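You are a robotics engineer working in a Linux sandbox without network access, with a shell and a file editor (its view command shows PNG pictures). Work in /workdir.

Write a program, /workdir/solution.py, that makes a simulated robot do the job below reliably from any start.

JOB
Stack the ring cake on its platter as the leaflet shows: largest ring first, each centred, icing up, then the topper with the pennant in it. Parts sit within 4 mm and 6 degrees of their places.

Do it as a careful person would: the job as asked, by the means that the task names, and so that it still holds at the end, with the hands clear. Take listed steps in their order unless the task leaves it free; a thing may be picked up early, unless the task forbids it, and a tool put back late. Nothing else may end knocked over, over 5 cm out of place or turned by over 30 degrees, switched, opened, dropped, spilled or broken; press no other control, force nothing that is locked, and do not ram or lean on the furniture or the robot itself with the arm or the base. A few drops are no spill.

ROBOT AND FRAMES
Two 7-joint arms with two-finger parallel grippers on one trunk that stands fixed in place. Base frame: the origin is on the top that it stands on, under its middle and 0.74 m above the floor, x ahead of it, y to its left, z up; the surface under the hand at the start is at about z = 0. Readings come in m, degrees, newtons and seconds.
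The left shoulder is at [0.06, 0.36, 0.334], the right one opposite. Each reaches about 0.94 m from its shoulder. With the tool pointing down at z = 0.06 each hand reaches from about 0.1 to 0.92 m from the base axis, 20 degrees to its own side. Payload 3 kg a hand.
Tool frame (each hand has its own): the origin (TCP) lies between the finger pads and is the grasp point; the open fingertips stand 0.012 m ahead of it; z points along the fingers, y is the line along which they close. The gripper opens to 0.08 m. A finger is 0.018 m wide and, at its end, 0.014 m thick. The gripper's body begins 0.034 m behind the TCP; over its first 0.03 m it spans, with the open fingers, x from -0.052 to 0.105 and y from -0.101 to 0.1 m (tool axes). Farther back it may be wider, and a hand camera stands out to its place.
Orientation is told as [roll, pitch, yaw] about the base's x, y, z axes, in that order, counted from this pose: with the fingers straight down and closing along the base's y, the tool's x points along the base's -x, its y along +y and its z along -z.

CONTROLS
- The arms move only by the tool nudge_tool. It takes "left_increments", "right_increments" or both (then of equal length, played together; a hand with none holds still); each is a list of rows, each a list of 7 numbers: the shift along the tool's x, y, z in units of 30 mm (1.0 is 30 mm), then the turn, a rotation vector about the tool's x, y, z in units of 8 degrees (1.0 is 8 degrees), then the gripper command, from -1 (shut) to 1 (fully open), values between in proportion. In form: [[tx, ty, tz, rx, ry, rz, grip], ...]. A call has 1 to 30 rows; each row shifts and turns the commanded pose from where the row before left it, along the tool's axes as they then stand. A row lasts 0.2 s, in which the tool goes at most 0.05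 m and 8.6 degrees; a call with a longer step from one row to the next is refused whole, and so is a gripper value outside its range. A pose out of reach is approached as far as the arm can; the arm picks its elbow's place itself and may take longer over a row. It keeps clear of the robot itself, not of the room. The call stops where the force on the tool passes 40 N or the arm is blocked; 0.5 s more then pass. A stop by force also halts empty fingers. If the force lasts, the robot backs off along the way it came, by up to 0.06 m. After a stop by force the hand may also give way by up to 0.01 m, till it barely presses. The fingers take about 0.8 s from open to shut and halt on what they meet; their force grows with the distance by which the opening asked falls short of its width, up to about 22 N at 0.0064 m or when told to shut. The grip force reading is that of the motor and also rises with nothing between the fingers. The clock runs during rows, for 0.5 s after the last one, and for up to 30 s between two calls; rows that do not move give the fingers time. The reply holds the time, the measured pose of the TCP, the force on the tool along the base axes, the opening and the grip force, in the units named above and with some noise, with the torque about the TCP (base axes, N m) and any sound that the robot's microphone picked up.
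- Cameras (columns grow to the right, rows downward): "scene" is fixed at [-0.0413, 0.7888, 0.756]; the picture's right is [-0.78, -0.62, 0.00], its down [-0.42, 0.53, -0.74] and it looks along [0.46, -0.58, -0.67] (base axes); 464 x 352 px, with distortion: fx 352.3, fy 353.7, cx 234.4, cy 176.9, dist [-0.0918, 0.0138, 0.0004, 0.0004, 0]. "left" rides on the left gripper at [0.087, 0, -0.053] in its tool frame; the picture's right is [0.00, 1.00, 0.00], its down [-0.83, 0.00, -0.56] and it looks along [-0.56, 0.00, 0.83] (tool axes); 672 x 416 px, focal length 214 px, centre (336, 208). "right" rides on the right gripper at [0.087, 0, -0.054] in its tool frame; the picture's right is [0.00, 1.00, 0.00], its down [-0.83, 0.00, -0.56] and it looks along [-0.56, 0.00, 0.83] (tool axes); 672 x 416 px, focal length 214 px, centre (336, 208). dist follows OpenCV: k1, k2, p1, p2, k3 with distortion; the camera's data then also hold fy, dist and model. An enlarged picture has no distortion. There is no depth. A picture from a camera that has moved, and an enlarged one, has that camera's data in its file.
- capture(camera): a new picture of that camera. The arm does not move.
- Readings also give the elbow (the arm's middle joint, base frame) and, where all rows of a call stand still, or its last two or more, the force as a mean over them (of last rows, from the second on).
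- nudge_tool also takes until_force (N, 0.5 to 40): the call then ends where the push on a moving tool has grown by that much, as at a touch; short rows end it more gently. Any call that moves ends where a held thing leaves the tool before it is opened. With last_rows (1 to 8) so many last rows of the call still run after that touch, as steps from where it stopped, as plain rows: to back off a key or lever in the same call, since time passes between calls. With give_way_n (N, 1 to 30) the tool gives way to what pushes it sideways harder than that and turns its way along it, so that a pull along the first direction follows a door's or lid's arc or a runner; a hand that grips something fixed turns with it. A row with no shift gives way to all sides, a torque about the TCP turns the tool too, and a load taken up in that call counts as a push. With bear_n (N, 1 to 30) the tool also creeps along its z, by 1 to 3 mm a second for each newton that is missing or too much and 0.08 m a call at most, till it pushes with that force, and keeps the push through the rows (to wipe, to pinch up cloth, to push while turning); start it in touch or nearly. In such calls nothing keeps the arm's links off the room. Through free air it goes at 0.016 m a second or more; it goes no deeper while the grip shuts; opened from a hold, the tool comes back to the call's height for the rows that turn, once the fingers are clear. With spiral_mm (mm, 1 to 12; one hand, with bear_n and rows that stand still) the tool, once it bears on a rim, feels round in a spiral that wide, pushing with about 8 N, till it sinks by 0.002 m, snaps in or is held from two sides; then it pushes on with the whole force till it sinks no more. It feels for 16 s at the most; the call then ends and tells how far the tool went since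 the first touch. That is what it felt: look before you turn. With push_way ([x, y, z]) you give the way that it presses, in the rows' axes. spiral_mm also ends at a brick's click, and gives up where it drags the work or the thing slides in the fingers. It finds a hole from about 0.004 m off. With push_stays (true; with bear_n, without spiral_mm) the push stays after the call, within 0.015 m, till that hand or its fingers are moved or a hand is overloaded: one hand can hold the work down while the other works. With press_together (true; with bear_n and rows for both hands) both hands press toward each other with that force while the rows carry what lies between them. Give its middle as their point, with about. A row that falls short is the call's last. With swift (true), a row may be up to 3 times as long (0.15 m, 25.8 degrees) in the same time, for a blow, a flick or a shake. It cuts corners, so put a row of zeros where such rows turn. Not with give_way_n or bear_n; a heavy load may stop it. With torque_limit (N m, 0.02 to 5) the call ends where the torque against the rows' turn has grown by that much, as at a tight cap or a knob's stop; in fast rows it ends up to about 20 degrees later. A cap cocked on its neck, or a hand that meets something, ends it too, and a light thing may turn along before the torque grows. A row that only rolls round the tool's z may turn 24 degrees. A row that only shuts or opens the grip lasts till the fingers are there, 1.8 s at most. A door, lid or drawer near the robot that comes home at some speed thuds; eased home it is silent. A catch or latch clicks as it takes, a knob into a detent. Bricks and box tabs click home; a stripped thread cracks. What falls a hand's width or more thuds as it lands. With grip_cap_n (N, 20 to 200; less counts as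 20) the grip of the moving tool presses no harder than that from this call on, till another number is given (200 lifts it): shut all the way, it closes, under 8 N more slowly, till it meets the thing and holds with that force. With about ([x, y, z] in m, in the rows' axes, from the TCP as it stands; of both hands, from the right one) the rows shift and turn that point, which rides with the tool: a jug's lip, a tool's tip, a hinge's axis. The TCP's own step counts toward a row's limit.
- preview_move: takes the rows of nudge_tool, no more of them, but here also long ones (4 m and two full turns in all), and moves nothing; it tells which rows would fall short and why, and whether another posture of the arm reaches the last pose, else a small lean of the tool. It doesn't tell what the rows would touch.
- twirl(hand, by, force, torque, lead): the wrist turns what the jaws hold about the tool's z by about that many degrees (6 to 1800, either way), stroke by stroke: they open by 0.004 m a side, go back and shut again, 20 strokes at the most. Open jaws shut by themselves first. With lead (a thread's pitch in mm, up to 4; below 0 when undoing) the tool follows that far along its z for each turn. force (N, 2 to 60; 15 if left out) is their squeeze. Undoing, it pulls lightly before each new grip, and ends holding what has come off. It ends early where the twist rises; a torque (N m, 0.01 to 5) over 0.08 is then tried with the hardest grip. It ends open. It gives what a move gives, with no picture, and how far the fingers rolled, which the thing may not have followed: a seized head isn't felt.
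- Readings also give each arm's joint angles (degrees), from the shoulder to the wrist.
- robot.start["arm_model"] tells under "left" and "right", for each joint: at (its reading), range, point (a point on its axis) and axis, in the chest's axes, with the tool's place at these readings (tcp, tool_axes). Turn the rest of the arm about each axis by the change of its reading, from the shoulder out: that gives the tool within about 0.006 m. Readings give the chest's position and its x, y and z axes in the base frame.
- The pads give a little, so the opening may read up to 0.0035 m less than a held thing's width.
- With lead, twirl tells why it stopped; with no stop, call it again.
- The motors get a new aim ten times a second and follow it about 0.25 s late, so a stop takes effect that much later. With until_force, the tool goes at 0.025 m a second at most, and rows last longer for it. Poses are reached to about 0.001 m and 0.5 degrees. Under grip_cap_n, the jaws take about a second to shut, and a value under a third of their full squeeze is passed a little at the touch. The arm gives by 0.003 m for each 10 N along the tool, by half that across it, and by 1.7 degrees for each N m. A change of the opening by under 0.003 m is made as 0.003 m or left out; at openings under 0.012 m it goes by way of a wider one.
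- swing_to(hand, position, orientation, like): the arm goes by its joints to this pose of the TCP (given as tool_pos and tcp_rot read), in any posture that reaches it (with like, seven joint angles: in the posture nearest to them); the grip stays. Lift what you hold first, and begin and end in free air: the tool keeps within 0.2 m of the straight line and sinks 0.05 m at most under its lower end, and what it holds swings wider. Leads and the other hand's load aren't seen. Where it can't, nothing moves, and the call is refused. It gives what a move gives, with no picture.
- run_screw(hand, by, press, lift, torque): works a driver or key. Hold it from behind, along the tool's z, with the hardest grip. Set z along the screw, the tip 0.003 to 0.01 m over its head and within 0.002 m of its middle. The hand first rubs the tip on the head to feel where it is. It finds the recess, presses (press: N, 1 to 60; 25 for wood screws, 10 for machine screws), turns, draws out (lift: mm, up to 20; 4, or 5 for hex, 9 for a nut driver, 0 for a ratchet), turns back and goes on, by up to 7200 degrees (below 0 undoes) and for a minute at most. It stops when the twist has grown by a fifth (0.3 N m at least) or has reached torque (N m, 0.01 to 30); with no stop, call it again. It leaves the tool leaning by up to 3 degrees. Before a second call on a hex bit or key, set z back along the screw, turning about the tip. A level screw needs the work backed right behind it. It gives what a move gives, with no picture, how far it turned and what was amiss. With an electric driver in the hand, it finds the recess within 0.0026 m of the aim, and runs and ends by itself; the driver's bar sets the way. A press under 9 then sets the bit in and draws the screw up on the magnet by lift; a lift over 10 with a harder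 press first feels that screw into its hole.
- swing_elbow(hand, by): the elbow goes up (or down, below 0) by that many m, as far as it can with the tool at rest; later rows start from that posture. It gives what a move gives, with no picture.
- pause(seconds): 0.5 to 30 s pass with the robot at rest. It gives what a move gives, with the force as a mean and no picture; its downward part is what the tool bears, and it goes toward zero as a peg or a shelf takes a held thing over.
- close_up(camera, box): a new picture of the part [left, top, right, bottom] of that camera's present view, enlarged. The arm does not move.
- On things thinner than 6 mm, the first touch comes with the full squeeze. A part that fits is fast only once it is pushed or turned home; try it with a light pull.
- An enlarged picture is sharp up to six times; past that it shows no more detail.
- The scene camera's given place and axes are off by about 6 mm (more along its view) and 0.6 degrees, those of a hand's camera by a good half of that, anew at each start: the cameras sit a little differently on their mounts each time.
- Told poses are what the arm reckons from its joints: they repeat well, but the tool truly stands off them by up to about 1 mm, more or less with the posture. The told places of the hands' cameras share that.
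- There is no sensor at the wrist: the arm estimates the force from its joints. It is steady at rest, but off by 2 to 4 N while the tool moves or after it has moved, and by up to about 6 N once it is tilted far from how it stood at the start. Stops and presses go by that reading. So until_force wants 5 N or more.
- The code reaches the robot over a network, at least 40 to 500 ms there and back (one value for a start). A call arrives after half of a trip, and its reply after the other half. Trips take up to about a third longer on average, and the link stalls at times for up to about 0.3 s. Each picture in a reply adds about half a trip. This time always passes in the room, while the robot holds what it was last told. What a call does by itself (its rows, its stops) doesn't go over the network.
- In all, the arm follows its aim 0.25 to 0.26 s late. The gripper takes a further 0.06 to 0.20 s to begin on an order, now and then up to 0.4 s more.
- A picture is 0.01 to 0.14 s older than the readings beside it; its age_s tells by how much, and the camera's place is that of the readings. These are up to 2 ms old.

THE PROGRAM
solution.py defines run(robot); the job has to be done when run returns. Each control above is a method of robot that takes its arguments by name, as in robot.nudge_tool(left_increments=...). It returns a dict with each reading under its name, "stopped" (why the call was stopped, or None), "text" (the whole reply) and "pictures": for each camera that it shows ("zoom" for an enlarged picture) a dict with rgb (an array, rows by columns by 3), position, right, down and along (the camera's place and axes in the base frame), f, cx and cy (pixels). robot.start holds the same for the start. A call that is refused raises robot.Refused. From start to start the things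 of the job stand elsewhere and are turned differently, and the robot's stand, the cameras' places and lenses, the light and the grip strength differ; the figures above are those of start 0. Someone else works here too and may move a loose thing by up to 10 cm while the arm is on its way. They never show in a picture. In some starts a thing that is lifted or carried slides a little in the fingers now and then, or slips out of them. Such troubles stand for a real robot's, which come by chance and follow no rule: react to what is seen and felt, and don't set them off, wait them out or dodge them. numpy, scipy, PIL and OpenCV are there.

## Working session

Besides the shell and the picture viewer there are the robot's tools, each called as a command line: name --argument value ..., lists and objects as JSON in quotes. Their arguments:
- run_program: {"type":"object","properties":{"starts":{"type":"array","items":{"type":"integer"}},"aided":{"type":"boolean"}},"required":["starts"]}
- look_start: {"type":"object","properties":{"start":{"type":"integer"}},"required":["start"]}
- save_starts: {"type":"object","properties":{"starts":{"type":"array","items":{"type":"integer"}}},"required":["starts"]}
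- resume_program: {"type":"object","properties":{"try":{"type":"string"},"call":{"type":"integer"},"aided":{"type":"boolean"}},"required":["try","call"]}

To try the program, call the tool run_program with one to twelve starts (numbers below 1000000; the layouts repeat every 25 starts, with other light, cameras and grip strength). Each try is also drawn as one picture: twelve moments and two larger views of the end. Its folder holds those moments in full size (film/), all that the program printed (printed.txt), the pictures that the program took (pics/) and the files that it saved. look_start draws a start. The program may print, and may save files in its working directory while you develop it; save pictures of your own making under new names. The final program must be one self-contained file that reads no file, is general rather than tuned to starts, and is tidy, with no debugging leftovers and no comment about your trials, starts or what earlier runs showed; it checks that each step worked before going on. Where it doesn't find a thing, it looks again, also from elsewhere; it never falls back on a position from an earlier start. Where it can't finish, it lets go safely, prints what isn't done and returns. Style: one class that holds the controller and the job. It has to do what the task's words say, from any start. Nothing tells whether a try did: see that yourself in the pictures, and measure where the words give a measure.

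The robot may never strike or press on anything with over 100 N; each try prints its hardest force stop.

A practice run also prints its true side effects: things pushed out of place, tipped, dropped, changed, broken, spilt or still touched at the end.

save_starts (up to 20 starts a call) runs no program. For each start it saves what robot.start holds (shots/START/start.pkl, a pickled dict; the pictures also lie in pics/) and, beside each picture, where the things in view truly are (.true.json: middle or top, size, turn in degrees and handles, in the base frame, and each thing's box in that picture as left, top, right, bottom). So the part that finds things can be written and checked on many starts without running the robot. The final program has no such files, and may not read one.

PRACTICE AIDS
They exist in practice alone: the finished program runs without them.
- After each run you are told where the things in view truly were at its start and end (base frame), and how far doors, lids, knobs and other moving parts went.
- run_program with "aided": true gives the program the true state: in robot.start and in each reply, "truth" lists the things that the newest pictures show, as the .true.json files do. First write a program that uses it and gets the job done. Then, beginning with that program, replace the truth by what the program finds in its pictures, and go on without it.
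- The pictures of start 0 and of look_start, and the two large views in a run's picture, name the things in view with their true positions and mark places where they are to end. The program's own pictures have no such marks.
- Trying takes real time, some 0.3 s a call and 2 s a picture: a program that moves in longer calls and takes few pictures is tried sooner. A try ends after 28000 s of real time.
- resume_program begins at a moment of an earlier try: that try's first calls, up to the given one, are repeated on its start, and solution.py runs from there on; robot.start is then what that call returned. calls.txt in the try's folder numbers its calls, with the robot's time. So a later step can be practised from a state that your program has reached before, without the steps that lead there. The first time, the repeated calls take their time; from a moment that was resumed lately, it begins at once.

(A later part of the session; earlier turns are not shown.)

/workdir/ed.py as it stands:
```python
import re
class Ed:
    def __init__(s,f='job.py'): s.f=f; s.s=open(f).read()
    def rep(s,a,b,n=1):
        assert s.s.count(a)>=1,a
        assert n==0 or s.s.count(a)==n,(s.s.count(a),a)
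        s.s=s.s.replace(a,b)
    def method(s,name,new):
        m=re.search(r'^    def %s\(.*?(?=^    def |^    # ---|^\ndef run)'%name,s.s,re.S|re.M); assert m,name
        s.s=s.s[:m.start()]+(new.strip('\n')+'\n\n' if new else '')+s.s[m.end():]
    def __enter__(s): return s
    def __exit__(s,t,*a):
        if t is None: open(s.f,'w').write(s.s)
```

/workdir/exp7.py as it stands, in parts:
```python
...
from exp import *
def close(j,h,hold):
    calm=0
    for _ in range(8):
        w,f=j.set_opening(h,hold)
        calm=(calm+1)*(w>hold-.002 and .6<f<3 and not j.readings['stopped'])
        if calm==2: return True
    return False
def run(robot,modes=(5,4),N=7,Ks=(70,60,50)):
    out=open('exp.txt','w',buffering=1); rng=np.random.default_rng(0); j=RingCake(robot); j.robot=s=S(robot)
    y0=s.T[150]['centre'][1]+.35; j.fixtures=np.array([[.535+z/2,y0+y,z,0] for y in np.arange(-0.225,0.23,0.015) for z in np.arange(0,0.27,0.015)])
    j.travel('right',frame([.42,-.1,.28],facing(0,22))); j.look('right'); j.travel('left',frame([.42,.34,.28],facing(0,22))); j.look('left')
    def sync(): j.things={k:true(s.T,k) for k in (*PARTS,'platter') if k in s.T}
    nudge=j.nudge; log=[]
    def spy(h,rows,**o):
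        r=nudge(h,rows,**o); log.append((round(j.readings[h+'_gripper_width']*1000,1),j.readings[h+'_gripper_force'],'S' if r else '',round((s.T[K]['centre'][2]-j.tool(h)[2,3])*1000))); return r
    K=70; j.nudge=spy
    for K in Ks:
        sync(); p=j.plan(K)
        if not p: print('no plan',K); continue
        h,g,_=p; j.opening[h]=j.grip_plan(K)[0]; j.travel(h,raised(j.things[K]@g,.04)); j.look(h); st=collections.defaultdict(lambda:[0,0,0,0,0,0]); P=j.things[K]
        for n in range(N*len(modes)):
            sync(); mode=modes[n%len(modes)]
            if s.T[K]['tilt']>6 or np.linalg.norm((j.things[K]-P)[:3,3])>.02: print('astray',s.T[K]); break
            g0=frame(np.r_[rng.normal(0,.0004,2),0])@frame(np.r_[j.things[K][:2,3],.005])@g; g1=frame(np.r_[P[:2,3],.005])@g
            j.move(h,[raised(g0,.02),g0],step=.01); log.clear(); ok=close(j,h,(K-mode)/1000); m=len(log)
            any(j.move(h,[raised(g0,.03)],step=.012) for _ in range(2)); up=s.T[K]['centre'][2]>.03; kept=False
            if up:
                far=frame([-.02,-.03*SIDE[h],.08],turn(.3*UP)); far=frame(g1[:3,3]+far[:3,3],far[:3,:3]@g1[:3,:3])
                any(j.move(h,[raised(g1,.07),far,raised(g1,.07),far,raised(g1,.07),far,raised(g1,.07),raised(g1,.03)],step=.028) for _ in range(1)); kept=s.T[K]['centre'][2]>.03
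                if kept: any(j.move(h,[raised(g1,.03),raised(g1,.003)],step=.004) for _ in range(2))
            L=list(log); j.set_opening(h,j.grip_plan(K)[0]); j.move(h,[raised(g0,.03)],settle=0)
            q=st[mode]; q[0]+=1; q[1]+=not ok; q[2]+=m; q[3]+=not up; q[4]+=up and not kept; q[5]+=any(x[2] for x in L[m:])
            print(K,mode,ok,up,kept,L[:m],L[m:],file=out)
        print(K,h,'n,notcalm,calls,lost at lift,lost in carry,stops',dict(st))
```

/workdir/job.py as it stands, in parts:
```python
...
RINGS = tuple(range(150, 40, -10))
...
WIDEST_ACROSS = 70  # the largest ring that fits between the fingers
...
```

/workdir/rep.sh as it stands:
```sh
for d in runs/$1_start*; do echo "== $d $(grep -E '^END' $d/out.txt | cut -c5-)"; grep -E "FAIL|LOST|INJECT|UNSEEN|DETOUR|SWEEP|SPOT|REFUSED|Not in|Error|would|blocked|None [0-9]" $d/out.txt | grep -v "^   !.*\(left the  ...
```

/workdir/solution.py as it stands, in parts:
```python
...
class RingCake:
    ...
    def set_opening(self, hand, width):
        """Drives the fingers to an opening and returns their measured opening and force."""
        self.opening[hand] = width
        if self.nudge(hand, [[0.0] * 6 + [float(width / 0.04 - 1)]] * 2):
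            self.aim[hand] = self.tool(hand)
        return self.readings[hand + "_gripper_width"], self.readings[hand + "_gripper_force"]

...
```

run_program --starts '[220,17,58]' --aided true

```text
start 220: the program ran to its end; ended at 897 s after 471 calls; force stops 1, the hardest at 40 N; side effects: none; picture: runs/055_start220/film.png
truly, at the start (base frame, m): almond cake ring middle [0.44, -0.205, 0.012], turned -90.0 degrees; almond cake ring middle [0.445, -0.025, 0.012], turned -90.0 degrees; almond cake ring middle [0.45, 0.495, 0.012], turned -90.0 degrees; almond cake ring middle [0.285, 0.055, 0.012], turned -90.0 degrees; almond cake ring middle [0.31, 0.435, 0.012], turned -90.0 degrees; almond cake ring middle [0.295, -0.09, 0.012], turned -90.0 degrees; almond cake ring middle [0.29, -0.225, 0.012], turned -90.0 degrees; almond cake ring middle [0.47, 0.12, 0.012], turned -90.0 degrees; almond cake ring middle [0.465, 0.36, 0.012], turned -90.0 degrees; almond cake ring middle [0.33, 0.548, 0.012], turned -90.0 degrees; almond cake ring middle [0.44, -0.205, 0.012], turned -90.0 degrees; striped cake topper middle [0.485, 0.275, 0.029], turned -90.0 degrees; cake pennant middle [0.485, 0.19, 0.046], turned -90.0 degrees; ring cake leaflet middle [0.63, 0.145, 0.133], turned -90.0 degrees; cake platter middle [0.3, 0.25, 0.015], turned -90.0 degrees; pastry board middle [0.36, 0.145, 0.013], turned -90.0 degrees
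truly, at the end (base frame, m): almond cake ring middle [0.441, -0.206, 0.012], turned -90.0 degrees; almond cake ring middle [0.445, -0.025, 0.012], turned -90.0 degrees; almond cake ring middle [0.45, 0.495, 0.012], turned -90.0 degrees; almond cake ring middle [0.285, 0.055, 0.012], turned -90.0 degrees; almond cake ring middle [0.31, 0.435, 0.012], turned -90.0 degrees; almond cake ring middle [0.295, -0.09, 0.012], turned -90.0 degrees; almond cake ring middle [0.29, -0.225, 0.012], turned -90.0 degrees; almond cake ring middle [0.47, 0.12, 0.012], turned -90.0 degrees; almond cake ring middle [0.465, 0.361, 0.012], turned -98.0 degrees; almond cake ring middle [0.33, 0.547, 0.012], turned -95.0 degrees; almond cake ring middle [0.432, -0.191, 0.012], turned -75.0 degrees; striped cake topper middle [0.485, 0.275, 0.029], turned -90.0 degrees; cake pennant middle [0.484, 0.189, 0.046], turned -89.0 degrees; yellow t-shirt middle [0.356, -0.375, 0.045], its own corners (two of the hem, then the upper outer ends) [[0.354, -0.438, 0.007], [0.351, -0.386, 0.006], [0.452, -0.319, 0.006], [0.273, -0.424, 0.006]], the middle of its top edge [0.38, -0.322, 0.021], 16% lying open; washing trug middle [0.36, -0.377, 0.035], turned -90.0 degrees; pastry board middle [0.36, 0.145, 0.013], turned -90.0 degrees
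70 left n,notcalm,calls,lost at lift,lost in carry,stops {5: [7, 0, 27, 0, 0, 0], 4: [7, 0, 23, 1, 0, 0]}
60 left n,notcalm,calls,lost at lift,lost in carry,stops {5: [7, 2, 34, 1, 1, 0], 4: [7, 1, 33, 0, 0, 2]}
50 right n,notcalm,calls,lost at lift,lost in carry,stops {5: [7, 4, 44, 1, 1, 2], 4: [7, 3, 40, 2, 0, 1]}

start 17: the program ran to its end; ended at 805 s after 432 calls; force stops 0; side effects: none; picture: runs/055_start17/film.png
truly, at the start (base frame, m): almond cake ring middle [0.44, -0.255, 0.012], turned -90.0 degrees; almond cake ring middle [0.445, -0.075, 0.012], turned -90.0 degrees; almond cake ring middle [0.45, 0.445, 0.012], turned -90.0 degrees; almond cake ring middle [0.285, 0.005, 0.012], turned -90.0 degrees; almond cake ring middle [0.31, 0.385, 0.012], turned -90.0 degrees; almond cake ring middle [0.295, -0.14, 0.012], turned -90.0 degrees; almond cake ring middle [0.273, -0.285, 0.012], turned -170.0 degrees; almond cake ring middle [0.47, 0.07, 0.012], turned -90.0 degrees; almond cake ring middle [0.465, 0.31, 0.012], turned -90.0 degrees; almond cake ring middle [0.33, 0.498, 0.012], turned -90.0 degrees; almond cake ring middle [0.44, -0.255, 0.012], turned -90.0 degrees; striped cake topper middle [0.485, 0.225, 0.029], turned -90.0 degrees; cake pennant middle [0.485, 0.14, 0.046], turned -90.0 degrees; ring cake leaflet middle [0.63, 0.095, 0.133], turned -90.0 degrees; cake platter middle [0.3, 0.2, 0.015], turned -90.0 degrees; pastry board middle [0.36, 0.095, 0.013], turned -90.0 degrees
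truly, at the end (base frame, m): almond cake ring middle [0.44, -0.255, 0.012], turned -90.0 degrees; almond cake ring middle [0.445, -0.075, 0.012], turned -90.0 degrees; almond cake ring middle [0.45, 0.445, 0.012], turned -90.0 degrees; almond cake ring middle [0.285, 0.005, 0.012], turned -90.0 degrees; almond cake ring middle [0.31, 0.385, 0.012], turned -90.0 degrees; almond cake ring middle [0.295, -0.14, 0.012], turned -90.0 degrees; almond cake ring middle [0.273, -0.285, 0.012], turned -170.0 degrees; almond cake ring middle [0.47, 0.07, 0.012], turned -90.0 degrees; almond cake ring middle [0.465, 0.31, 0.012], turned -93.0 degrees; almond cake ring middle [0.33, 0.499, 0.012], turned -88.0 degrees; almond cake ring middle [0.441, -0.254, 0.012], turned -90.0 degrees; striped cake topper middle [0.485, 0.225, 0.029], turned -90.0 degrees; cake pennant middle [0.484, 0.139, 0.046], turned -89.0 degrees; yellow t-shirt middle [0.356, -0.425, 0.045], its own corners (two of the hem, then the upper outer ends) [[0.354, -0.488, 0.007], [0.351, -0.436, 0.006], [0.452, -0.369, 0.006], [0.273, -0.474, 0.006]], the middle of its top edge [0.38, -0.372, 0.021], 16% lying open; washing trug middle [0.36, -0.427, 0.035], turned -90.0 degrees; pastry board middle [0.36, 0.095, 0.013], turned -90.0 degrees
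70 left n,notcalm,calls,lost at lift,lost in carry,stops {5: [7, 2, 37, 2, 0, 0], 4: [7, 0, 22, 0, 0, 0]}
60 left n,notcalm,calls,lost at lift,lost in carry,stops {5: [7, 0, 21, 0, 0, 0], 4: [7, 0, 30, 1, 0, 0]}
50 right n,notcalm,calls,lost at lift,lost in carry,stops {5: [7, 1, 29, 1, 0, 1], 4: [7, 0, 27, 1, 0, 2]}

start 58: the program ran to its end; ended at 768 s after 456 calls; force stops 1, the hardest at 40 N; side effects: none; picture: runs/055_start58/film.png
truly, at the start (base frame, m): almond cake ring middle [0.44, -0.205, 0.012], turned -90.0 degrees; almond cake ring middle [0.445, -0.025, 0.012], turned -90.0 degrees; almond cake ring middle [0.458, 0.482, 0.012], turned 89.0 degrees; almond cake ring middle [0.285, 0.055, 0.012], turned -90.0 degrees; almond cake ring middle [0.31, 0.435, 0.012], turned -90.0 degrees; almond cake ring middle [0.295, -0.09, 0.012], turned -90.0 degrees; almond cake ring middle [0.281, -0.21, 0.012], turned 179.0 degrees; almond cake ring middle [0.47, 0.12, 0.012], turned -90.0 degrees; almond cake ring middle [0.465, 0.36, 0.012], turned -90.0 degrees; almond cake ring middle [0.33, 0.548, 0.012], turned -90.0 degrees; almond cake ring middle [0.44, -0.205, 0.012], turned -90.0 degrees; striped cake topper middle [0.485, 0.275, 0.029], turned -90.0 degrees; cake pennant middle [0.485, 0.19, 0.046], turned -90.0 degrees; ring cake leaflet middle [0.63, 0.145, 0.133], turned -90.0 degrees; cake platter middle [0.3, 0.25, 0.015], turned -90.0 degrees; pastry board middle [0.36, 0.145, 0.013], turned -90.0 degrees
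truly, at the end (base frame, m): almond cake ring middle [0.44, -0.205, 0.012], turned -90.0 degrees; almond cake ring middle [0.445, -0.025, 0.012], turned -90.0 degrees; almond cake ring middle [0.458, 0.482, 0.012], turned 89.0 degrees; almond cake ring middle [0.285, 0.055, 0.012], turned -90.0 degrees; almond cake ring middle [0.31, 0.435, 0.012], turned -90.0 degrees; almond cake ring middle [0.295, -0.09, 0.012], turned -90.0 degrees; almond cake ring middle [0.281, -0.21, 0.012], turned 179.0 degrees; almond cake ring middle [0.47, 0.12, 0.012], turned -90.0 degrees; almond cake ring middle [0.466, 0.359, 0.012], turned -89.0 degrees; almond cake ring middle [0.331, 0.548, 0.012], turned -85.0 degrees; almond cake ring middle [0.439, -0.204, 0.012], turned -90.0 degrees; cake pennant middle [0.485, 0.189, 0.046], turned -89.0 degrees; washing trug middle [0.36, -0.377, 0.035], turned -90.0 degrees; pastry board middle [0.36, 0.145, 0.013], turned -90.0 degrees; ring cake leaflet middle [0.63, 0.145, 0.133], turned -90.0 degrees
70 left n,notcalm,calls,lost at lift,lost in carry,stops {5: [7, 0, 25, 0, 0, 0], 4: [7, 0, 32, 0, 0, 0]}
60 left n,notcalm,calls,lost at lift,lost in carry,stops {5: [7, 3, 36, 0, 0, 0], 4: [7, 4, 41, 0, 0, 0]}
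50 right n,notcalm,calls,lost at lift,lost in carry,stops {5: [7, 0, 23, 0, 0, 0], 4: [7, 1, 26, 1, 1, 0]}
```

```bash
cd /workdir; cp job.py solution.py; cat runs/055*/exp.txt | grep -v "True True True" | tr -d "' " | cut -c1-260
```

```text
705FalseFalseFalse[(63.2,3.5,S,-9),(65.1,0.0,,-9),(66.3,2.3,,-9),(59.3,8.8,S,-9),(65.1,0.2,,-9),(58.1,6.0,,-9),(58.1,5.8,,-9),(64.7,0.0,,-9)][(65.1,0.1,,-38)]
705FalseTrueTrue[(63.6,3.0,S,-9),(67.1,6.7,,-9),(59.3,8.2,S,-9),(59.7,8.9,,-9),(64.4,1.2,,-9),(65.1,0.1,,-9),(66.3,2.0,,-9),(59.3,8.1,S,-9)][(65.1,1.1,,-9),(65.1,0.8,,-9),(65.1,1.6,,-10)]
705TrueFalseFalse[(59.3,8.4,S,-8),(64.7,1.4,,-8),(64.7,1.1,,-8)][(64.7,0.1,,-39)]
604TrueFalseFalse[(51.1,9.3,S,-9),(50.7,8.8,,-9),(56.2,0.1,,-9),(56.2,1.0,,-9),(57.3,2.7,,-9)][(56.2,0.1,,-39)]
505FalseFalseFalse[(39.8,9.3,S,-6),(45.2,0.8,,-6),(45.2,0.1,S,-7),(45.2,0.5,,-7),(40.6,11.0,S,-7),(45.2,0.1,,-7),(44.1,1.7,,-7),(45.2,0.1,,-7)][(45.2,0.0,,-37)]
504TrueFalseFalse[(40.6,8.7,S,-6),(45.6,1.2,,-6),(46.4,2.1,,-6)][(46.0,0.1,,-36)]
704TrueFalseFalse[(60.1,7.6,S,-8),(66.3,0.7,,-8),(66.3,1.3,,-8)][(65.7,1.5,,-23)]
605TrueTrueFalse[(53.6,1.9,S,-8),(53.6,2.8,,-8),(53.6,1.8,,-8)][(53.3,1.3,,-8),(56.2,0.1,,-39)]
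605TrueFalseFalse[(53.6,2.9,S,-9),(49.7,9.6,,-9),(55.3,2.8,,-9),(54.9,2.4,,-9)][(55.1,0.0,,-39)]
604FalseTrueTrue[(53.8,2.4,S,-9),(54.1,2.5,,-9),(57.1,0.0,,-9),(56.7,0.3,,-9),(55.9,1.0,S,-9),(55.6,0.4,,-9),(56.9,3.2,,-9),(56.9,2.8,,-9)][(57.3,3.6,,-9),(56.8,2.7,,-11),(56.8,2.9,,-11)]
605FalseTrueTrue[(54.3,3.8,S,-8),(54.3,4.2,,-8),(54.3,4.2,,-8),(54.1,3.5,,-8),(54.2,3.3,,-8),(54.1,3.4,,-8),(54.0,3.1,,-8),(54.1,3.7,,-8)][(54.1,2.9,,-8),(54.0,2.8,,-10),(54.2,3.5,,-11)]
605FalseTrueTrue[(51.0,1.4,S,-9),(56.4,3.6,,-9),(56.2,3.2,,-9),(56.3,3.5,,-9),(56.3,3.2,,-9),(56.4,3.7,,-9),(56.2,3.4,,-9),(56.2,3.1,,-9)][(56.2,3.5,,-9),(56.2,2.9,,-11),(56.2,2.6,,-11)]
504TrueFalseFalse[(44.1,3.2,S,-7),(46.3,0.1,,-7),(46.3,0.7,,-7),(47.3,2.2,,-6)][(46.4,0.0,,-36)]
505FalseTrueTrue[(45.0,2.4,S,-6),(45.4,4.2,,-6),(45.8,4.3,,-6),(45.4,3.3,,-6),(45.4,3.5,,-6),(45.4,3.6,,-6),(45.5,3.6,,-6),(45.2,2.7,,-6)][(45.6,3.4,,-7),(45.4,3.1,,-10),(45.2,3.1,,-10)]
504FalseTrueTrue[(44.1,3.4,S,-6),(43.9,3.0,,-6),(40.7,9.3,,-7),(47.1,2.9,,-7),(45.2,1.2,S,-7),(45.9,0.3,,-7),(46.4,1.7,,-6),(47.2,3.5,,-6)][(47.3,3.4,,-7),(47.3,3.2,,-6),(47.3,3.4,,-7)]
505FalseFalseFalse[(39.3,8.6,S,-6),(46.5,5.8,,-6),(46.5,5.7,,-6),(46.0,4.8,,-6),(46.0,4.9,,-6),(46.4,6.0,,-6),(46.5,5.7,,-6),(46.1,5.7,,-6)][(44.5,0.0,S,-36),(44.5,0.0,,-36)]
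504FalseTrueTrue[(40.0,8.0,S,-7),(47.1,2.4,,-6),(40.2,8.2,S,-7),(47.2,3.3,,-7),(47.3,3.7,,-7),(47.3,3.8,,-7),(47.3,3.6,,-7),(47.3,3.3,,-7)][(47.3,2.9,,-7),(47.3,3.8,,-7),(47.3,3.6,,-7)]
505FalseTrueTrue[(45.8,4.0,,-6),(45.6,3.9,,-6),(45.8,4.6,,-6),(45.2,2.8,,-6),(45.8,3.9,,-6),(45.8,4.5,,-6),(45.2,3.2,,-6),(45.4,3.1,,-6)][(46.1,5.3,,-6),(45.8,3.6,,-7),(45.6,3.4,,-7)]
504FalseTrueTrue[(47.1,3.4,,-6),(47.3,4.1,,-6),(47.3,3.6,,-6),(47.3,3.5,,-6),(47.3,3.9,,-6),(47.3,3.5,,-6),(47.3,3.8,,-6),(47.3,3.8,,-6)][(47.3,3.3,,-6),(46.3,1.8,,-15),(46.8,2.5,,-9)]
505FalseTrueFalse[(40.8,11.7,S,-5),(46.1,5.0,,-5),(46.7,6.5,,-5),(46.4,5.4,,-5),(46.1,4.9,,-5),(46.1,5.3,,-5),(46.4,5.4,,-5),(46.5,6.2,,-5)][(46.5,5.5,,-6),(38.9,7.8,S,-7),(44.9,0.1,,-37)]
504TrueFalseFalse[(45.9,0.2,,-17),(46.7,1.7,,-17),(46.7,2.2,,-17)][(45.8,0.1,,-37)]
605FalseTrueTrue[(54.6,2.1,S,-9),(54.9,3.0,,-9),(54.9,3.3,,-9),(54.9,3.5,,-9),(54.9,3.4,,-9),(54.9,3.2,,-9),(54.9,2.6,,-9),(54.9,3.6,,-9)][(54.9,4.1,,-10),(54.6,2.9,,-11),(54.9,3.4,,-12)]
604FalseTrueTrue[(56.3,3.1,,-9),(56.7,3.2,,-9),(56.7,3.6,,-9),(56.7,3.7,,-9),(56.3,3.6,,-9),(56.3,3.1,,-9),(56.7,4.0,,-9),(56.3,2.9,,-9)][(56.7,3.3,,-10),(56.3,2.4,,-12),(56.3,2.6,,-11)]
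604FalseTrueTrue[(55.3,2.7,S,-8),(55.6,3.7,,-8),(55.3,3.4,,-8),(55.3,2.9,,-8),(55.6,4.0,,-8),(55.6,3.5,,-8),(55.3,3.0,,-8),(55.3,3.0,,-8)][(55.6,3.4,,-8),(55.3,3.3,,-9),(55.3,2.4,,-9)]
605FalseTrueTrue[(53.9,3.2,S,-8),(53.9,2.1,,-8),(53.9,4.0,,-8),(54.2,4.2,,-8),(54.2,4.4,,-8),(53.9,4.0,,-8),(53.9,3.9,,-8),(53.9,4.0,,-8)][(53.9,3.3,,-10),(53.9,3.8,,-11),(53.6,2.7,,-12)]
604FalseTrueTrue[(54.9,3.2,S,-8),(55.3,3.6,,-8),(55.3,2.8,,-8),(55.3,3.1,,-8),(55.6,4.8,,-8),(54.9,2.8,,-8),(55.3,3.7,,-8),(55.6,4.0,,-8)][(55.3,3.4,,-9),(54.9,3.8,,-12),(54.9,2.5,,-12)]
605FalseTrueTrue[(54.6,2.2,S,-8),(54.6,3.0,,-8),(54.6,3.5,,-8),(54.6,3.3,,-8),(54.6,3.2,,-8),(54.6,3.7,,-8),(54.6,3.5,,-8),(54.6,3.5,,-8)][(54.6,3.8,,-8),(54.6,3.1,,-8),(54.6,3.2,,-9)]
604FalseTrueTrue[(56.3,2.6,,-9),(56.7,4.5,,-9),(56.7,4.0,,-9),(56.3,3.1,,-9),(56.3,3.6,,-9),(56.7,3.6,,-9),(56.3,3.5,,-9),(56.7,3.7,,-9)][(56.3,3.0,,-11),(56.3,2.2,,-11),(56.3,3.0,,-11)]
504TrueTrueFalse[(44.4,1.5,,-6),(44.4,1.4,,-6)][(44.1,2.4,,-6),(47.3,0.0,,-36)]
504FalseFalseFalse[(44.4,1.7,,-7),(47.3,0.0,,-6),(47.3,0.1,,-6),(47.3,0.0,,-6),(47.3,0.2,,-6),(47.3,0.0,,-6),(47.3,0.0,,-6),(47.3,0.2,,-6)][(47.3,0.0,,-36)]
```

```bash
cd /workdir; python3 - <<'E'
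s=open('exp7.py').read()
a=s.index('def close'); b=s.index('def run')
s=s[:a]+'''def close(j,h,hold):
    asked,calm=hold,0
    for _ in range(10):
        w,f=j.set_opening(h,asked)
        good=abs(w-hold)<.0025 and f>.6 and not j.readings['stopped']
        calm=(calm+1)*(good and abs(w-asked)<.0007)
        if calm==2: return True
        if good: asked=w
    return False
'''+s[b:]
s=s.replace("modes=(5,4),N=7","modes=(5,),N=14").replace("(round(j.readings[h+'_gripper_width']*1000,1),","(round(j.opening[h]*1000,1),round(j.readings[h+'_gripper_width']*1000,1),").replace("any(x[2] for x in L[m:])","any(x[3] for x in L[m:])")
open('exp8.py','w').write(s)
E
printf 'import sys; sys.path.insert(0,"/workdir")\nimport exp8\ndef run(robot): exp8.run(robot)\n' > solution.py
```

```text
(no output)
```

run_program --starts '[220,17,58]' --aided true

```text
start 220: the program ran to its end; ended at 935 s after 477 calls; force stops 1, the hardest at 40 N; side effects: none; picture: runs/056_start220/film.png
truly, at the start (base frame, m): almond cake ring middle [0.44, -0.205, 0.012], turned -90.0 degrees; almond cake ring middle [0.445, -0.025, 0.012], turned -90.0 degrees; almond cake ring middle [0.45, 0.495, 0.012], turned -90.0 degrees; almond cake ring middle [0.285, 0.055, 0.012], turned -90.0 degrees; almond cake ring middle [0.31, 0.435, 0.012], turned -90.0 degrees; almond cake ring middle [0.295, -0.09, 0.012], turned -90.0 degrees; almond cake ring middle [0.29, -0.225, 0.012], turned -90.0 degrees; almond cake ring middle [0.47, 0.12, 0.012], turned -90.0 degrees; almond cake ring middle [0.465, 0.36, 0.012], turned -90.0 degrees; almond cake ring middle [0.33, 0.548, 0.012], turned -90.0 degrees; almond cake ring middle [0.44, -0.205, 0.012], turned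 -90.0 degrees; striped cake topper middle [0.485, 0.275, 0.029], turned -90.0 degrees; cake pennant middle [0.485, 0.19, 0.046], turned -90.0 degrees; ring cake leaflet middle [0.63, 0.145, 0.133], turned -90.0 degrees; cake platter middle [0.3, 0.25, 0.015], turned -90.0 degrees; pastry board middle [0.36, 0.145, 0.013], turned -90.0 degrees
truly, at the end (base frame, m): almond cake ring middle [0.44, -0.205, 0.012], turned -90.0 degrees; almond cake ring middle [0.445, -0.025, 0.012], turned -90.0 degrees; almond cake ring middle [0.45, 0.495, 0.012], turned -90.0 degrees; almond cake ring middle [0.285, 0.055, 0.012], turned -90.0 degrees; almond cake ring middle [0.31, 0.435, 0.012], turned -90.0 degrees; almond cake ring middle [0.295, -0.09, 0.012], turned -90.0 degrees; almond cake ring middle [0.29, -0.225, 0.012], turned -90.0 degrees; almond cake ring middle [0.47, 0.12, 0.012], turned -90.0 degrees; almond cake ring middle [0.465, 0.36, 0.012], turned -87.0 degrees; almond cake ring middle [0.33, 0.548, 0.012], turned -95.0 degrees; almond cake ring middle [0.44, -0.205, 0.012], turned -99.0 degrees; striped cake topper middle [0.485, 0.275, 0.029], turned -90.0 degrees; cake pennant middle [0.484, 0.189, 0.046], turned -89.0 degrees; yellow t-shirt middle [0.356, -0.375, 0.045], its own corners (two of the hem, then the upper outer ends) [[0.354, -0.438, 0.007], [0.351, -0.386, 0.006], [0.452, -0.319, 0.006], [0.273, -0.424, 0.006]], the middle of its top edge [0.38, -0.322, 0.021], 16% lying open; washing trug middle [0.36, -0.377, 0.035], turned -90.0 degrees; pastry board middle [0.36, 0.145, 0.013], turned -90.0 degrees
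70 left n,notcalm,calls,lost at lift,lost in carry,stops {5: [14, 1, 65, 0, 0, 0]}
60 left n,notcalm,calls,lost at lift,lost in carry,stops {5: [14, 1, 61, 1, 0, 4]}
50 right n,notcalm,calls,lost at lift,lost in carry,stops {5: [14, 2, 77, 2, 0, 0]}

start 17: the program ran to its end; ended at 854 s after 461 calls; force stops 0; side effects: none; picture: runs/056_start17/film.png
truly, at the start (base frame, m): almond cake ring middle [0.44, -0.255, 0.012], turned -90.0 degrees; almond cake ring middle [0.445, -0.075, 0.012], turned -90.0 degrees; almond cake ring middle [0.45, 0.445, 0.012], turned -90.0 degrees; almond cake ring middle [0.285, 0.005, 0.012], turned -90.0 degrees; almond cake ring middle [0.31, 0.385, 0.012], turned -90.0 degrees; almond cake ring middle [0.295, -0.14, 0.012], turned -90.0 degrees; almond cake ring middle [0.273, -0.285, 0.012], turned -170.0 degrees; almond cake ring middle [0.47, 0.07, 0.012], turned -90.0 degrees; almond cake ring middle [0.465, 0.31, 0.012], turned -90.0 degrees; almond cake ring middle [0.33, 0.498, 0.012], turned -90.0 degrees; almond cake ring middle [0.44, -0.255, 0.012], turned -90.0 degrees; striped cake topper middle [0.485, 0.225, 0.029], turned -90.0 degrees; cake pennant middle [0.485, 0.14, 0.046], turned -90.0 degrees; ring cake leaflet middle [0.63, 0.095, 0.133], turned -90.0 degrees; cake platter middle [0.3, 0.2, 0.015], turned -90.0 degrees; pastry board middle [0.36, 0.095, 0.013], turned -90.0 degrees
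truly, at the end (base frame, m): almond cake ring middle [0.44, -0.255, 0.012], turned -90.0 degrees; almond cake ring middle [0.445, -0.075, 0.012], turned -90.0 degrees; almond cake ring middle [0.45, 0.445, 0.012], turned -90.0 degrees; almond cake ring middle [0.285, 0.005, 0.012], turned -90.0 degrees; almond cake ring middle [0.31, 0.385, 0.012], turned -90.0 degrees; almond cake ring middle [0.295, -0.14, 0.012], turned -90.0 degrees; almond cake ring middle [0.273, -0.285, 0.012], turned -170.0 degrees; almond cake ring middle [0.47, 0.07, 0.012], turned -90.0 degrees; almond cake ring middle [0.465, 0.31, 0.012], turned -91.0 degrees; almond cake ring middle [0.33, 0.499, 0.012], turned -90.0 degrees; almond cake ring middle [0.44, -0.255, 0.012], turned -91.0 degrees; striped cake topper middle [0.485, 0.225, 0.029], turned -90.0 degrees; cake pennant middle [0.484, 0.139, 0.046], turned -89.0 degrees; yellow t-shirt middle [0.356, -0.425, 0.045], its own corners (two of the hem, then the upper outer ends) [[0.354, -0.488, 0.007], [0.351, -0.436, 0.006], [0.452, -0.369, 0.006], [0.273, -0.474, 0.006]], the middle of its top edge [0.38, -0.372, 0.021], 16% lying open; washing trug middle [0.36, -0.427, 0.035], turned -90.0 degrees; pastry board middle [0.36, 0.095, 0.013], turned -90.0 degrees
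70 left n,notcalm,calls,lost at lift,lost in carry,stops {5: [14, 0, 56, 0, 0, 0]}
60 left n,notcalm,calls,lost at lift,lost in carry,stops {5: [14, 0, 67, 0, 0, 0]}
50 right n,notcalm,calls,lost at lift,lost in carry,stops {5: [14, 0, 56, 0, 0, 4]}

start 58: the program ran to its end; ended at 524 s after 312 calls; force stops 0; side effects: none; picture: runs/056_start58/film.png
truly, at the start (base frame, m): almond cake ring middle [0.44, -0.205, 0.012], turned -90.0 degrees; almond cake ring middle [0.445, -0.025, 0.012], turned -90.0 degrees; almond cake ring middle [0.458, 0.482, 0.012], turned 89.0 degrees; almond cake ring middle [0.285, 0.055, 0.012], turned -90.0 degrees; almond cake ring middle [0.31, 0.435, 0.012], turned -90.0 degrees; almond cake ring middle [0.295, -0.09, 0.012], turned -90.0 degrees; almond cake ring middle [0.281, -0.21, 0.012], turned 179.0 degrees; almond cake ring middle [0.47, 0.12, 0.012], turned -90.0 degrees; almond cake ring middle [0.465, 0.36, 0.012], turned -90.0 degrees; almond cake ring middle [0.33, 0.548, 0.012], turned -90.0 degrees; almond cake ring middle [0.44, -0.205, 0.012], turned -90.0 degrees; striped cake topper middle [0.485, 0.275, 0.029], turned -90.0 degrees; cake pennant middle [0.485, 0.19, 0.046], turned -90.0 degrees; ring cake leaflet middle [0.63, 0.145, 0.133], turned -90.0 degrees; cake platter middle [0.3, 0.25, 0.015], turned -90.0 degrees; pastry board middle [0.36, 0.145, 0.013], turned -90.0 degrees
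truly, at the end (base frame, m): almond cake ring middle [0.44, -0.205, 0.012], turned -90.0 degrees; almond cake ring middle [0.445, -0.025, 0.012], turned -90.0 degrees; almond cake ring middle [0.458, 0.482, 0.012], turned 89.0 degrees; almond cake ring middle [0.285, 0.055, 0.012], turned -90.0 degrees; almond cake ring middle [0.31, 0.435, 0.012], turned -90.0 degrees; almond cake ring middle [0.295, -0.09, 0.012], turned -90.0 degrees; almond cake ring middle [0.281, -0.21, 0.012], turned 179.0 degrees; almond cake ring middle [0.47, 0.12, 0.012], turned -90.0 degrees; almond cake ring middle [0.409, 0.351, 0.012], turned -91.0 degrees; almond cake ring middle [0.33, 0.549, 0.012], turned -85.0 degrees; almond cake ring middle [0.44, -0.205, 0.012], turned -90.0 degrees; cake pennant middle [0.485, 0.189, 0.046], turned -89.0 degrees; washing trug middle [0.36, -0.377, 0.035], turned -90.0 degrees; pastry board middle [0.36, 0.145, 0.013], turned -90.0 degrees; ring cake leaflet middle [0.63, 0.145, 0.133], turned -90.0 degrees
astray {'name': 'almond cake ring', 'centre': [0.409, 0.351, 0.012], 'size': [0.07, 0.07, 0.013], 'yaw': -91.0, 'tilt': 0, 'foot_top_z': [0.005, 0.018]}
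70 left n,notcalm,calls,lost at lift,lost in carry,stops {}
60 left n,notcalm,calls,lost at lift,lost in carry,stops {5: [14, 0, 53, 0, 0, 4]}
50 right n,notcalm,calls,lost at lift,lost in carry,stops {5: [14, 1, 61, 0, 0, 0]}
```

```bash
cd /workdir; cp job.py solution.py; cat runs/056*/exp.txt | grep -v "True True True" | tr -d "' " | cut -c1-330; echo; grep "True True True" runs/056_start220/exp.txt | tr -d "' " | cut -c1-250 | sed -n '1~5p'
```

```text
705FalseTrueTrue[(65.0,59.2,9.0,S,-8),(65.0,66.4,2.4,,-8),(66.4,66.8,2.2,,-8),(66.8,60.8,8.2,,-8),(66.8,62.0,9.5,,-8),(66.8,67.1,0.0,,-8),(66.8,66.4,1.1,,-8),(66.4,67.1,6.2,,-8),(67.1,66.0,1.5,,-8),(66.0,65.8,1.5,,-8)][(66.0,65.7,0.9,,-8),(66.0,65.7,0.9,,-8),(66.0,65.7,0.7,,-8)]
605TrueFalseFalse[(55.0,53.3,3.5,S,-9),(55.0,53.6,0.6,,-9),(55.0,52.9,2.1,,-9),(52.9,47.5,10.0,S,-9),(52.9,53.8,7.0,,-9),(53.8,53.6,0.1,,-9),(53.8,55.0,3.9,,-9),(55.0,54.9,3.7,,-9),(54.9,54.6,2.8,,-9)][(54.9,55.3,0.2,,-39)]
605FalseTrueTrue[(55.0,48.8,7.2,S,-8),(55.0,56.2,2.3,,-8),(56.2,56.0,3.4,,-8),(56.0,56.2,0.0,,-8),(56.0,56.9,2.5,,-8),(56.9,52.5,11.6,,-8),(56.9,57.5,2.4,,-8),(56.9,57.8,2.6,,-8),(56.9,57.8,3.0,,-8),(56.9,57.8,3.1,,-8)][(56.9,57.8,2.7,,-9),(56.9,57.8,2.7,,-9),(56.9,57.8,2.8,,-9)]
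505TrueFalseFalse[(45.0,40.2,10.6,S,-7),(45.0,45.2,0.2,,-7),(45.0,45.8,2.0,,-7),(45.8,45.8,0.9,,-7),(45.8,46.5,1.9,,-7)][(45.8,45.6,0.1,,-36)]
505FalseTrueTrue[(45.0,39.6,9.6,S,-6),(45.0,45.4,0.7,,-7),(45.4,42.3,13.1,,-7),(45.4,45.4,0.0,,-7),(45.4,46.4,1.7,,-7),(46.4,41.2,9.9,,-7),(46.4,39.9,7.3,,-7),(46.4,41.2,9.2,,-7),(46.4,46.4,0.0,,-7),(46.4,46.0,1.1,,-7)][(46.4,45.9,1.0,,-7),(46.4,45.9,0.8,,-7),(46.4,45.9,1.8,,-7)]
505FalseFalseFalse[(45.0,39.3,8.8,S,-6),(45.0,44.9,0.1,,-6),(45.0,44.9,1.9,,-6),(44.9,45.8,4.2,,-6),(45.8,46.5,1.8,,-6),(46.5,47.1,0.3,,-6),(46.5,46.9,0.0,,-6),(46.5,40.6,8.1,S,-6),(46.5,40.7,8.0,,-6),(46.5,47.1,0.7,,-6)][(46.5,46.1,0.1,,-36)]
505FalseTrueTrue[(45.0,42.7,4.8,S,-7),(45.0,42.7,4.8,,-7),(42.7,41.6,6.0,S,-7),(42.7,41.6,6.1,,-7),(42.7,41.6,5.6,,-7),(42.7,41.6,5.6,,-7),(42.7,41.6,5.4,,-7),(42.7,41.6,5.7,,-7),(42.7,41.6,5.6,,-7),(42.7,41.6,5.7,,-7)][(42.7,41.6,5.6,,-8),(42.7,41.6,5.6,,-8),(42.7,41.6,5.3,,-8)]

705TrueTrueTrue[(65.0,62.7,3.8,S,-9),(65.0,65.0,1.8,,-9),(65.0,64.7,0.9,,-9)][(65.0,64.7,0.8,,-9),(65.0,64.7,1.2,,-9),(65.0,64.7,1.0,,-9)]
705TrueTrueTrue[(65.0,59.7,9.3,S,-9),(65.0,64.9,0.8,,-8),(64.9,65.3,1.5,,-8)][(64.9,65.4,1.8,,-9),(64.9,65.1,0.9,,-9),(64.9,65.1,1.2,,-9)]
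705TrueTrueTrue[(65.0,62.8,4.3,S,-8),(65.0,64.7,1.5,,-8),(64.7,64.7,1.7,,-8)][(64.7,64.7,1.3,,-8),(64.7,64.7,1.1,,-9),(64.7,64.7,1.1,,-9)]
605TrueTrueTrue[(55.0,48.8,7.1,S,-8),(55.0,55.4,1.5,,-8),(55.4,55.4,1.5,,-8)][(55.4,55.9,3.0,,-9),(55.4,55.9,3.3,,-11),(55.4,55.9,2.3,,-10)]
605TrueTrueTrue[(55.0,48.8,7.9,S,-8),(55.0,48.2,6.0,,-8),(55.0,51.3,12.3,,-8),(55.0,55.3,1.7,,-8),(55.3,55.6,2.4,,-8)][(55.3,55.6,2.5,,-10),(55.3,55.3,1.5,,-19),(55.3,55.6,2.9,,-12)]
505TrueTrueTrue[(45.0,39.6,9.5,S,-6),(45.0,45.1,0.0,,-6),(45.0,45.9,2.0,,-6),(45.9,46.1,1.0,,-6),(46.1,46.0,1.3,,-6)][(46.1,45.9,1.2,,-7),(46.1,45.9,1.1,,-6),(46.1,45.9,1.7,,-7)]
505TrueTrueTrue[(45.0,43.6,3.3,S,-6),(45.0,43.6,4.6,,-6),(43.6,38.7,10.9,S,-6),(43.6,38.1,8.7,,-6),(43.6,43.9,1.4,,-6),(43.9,43.9,1.3,,-6)][(43.9,43.9,2.0,,-6),(43.9,43.9,1.4,,-6),(43.9,43.9,0.9,,-7)]
505TrueTrueTrue[(45.0,44.5,1.4,S,-6),(45.0,44.5,0.9,,-6),(44.5,44.5,1.3,,-6)][(44.5,44.5,1.1,,-6),(44.5,44.5,0.7,,-7),(44.5,44.5,1.6,,-7)]
```

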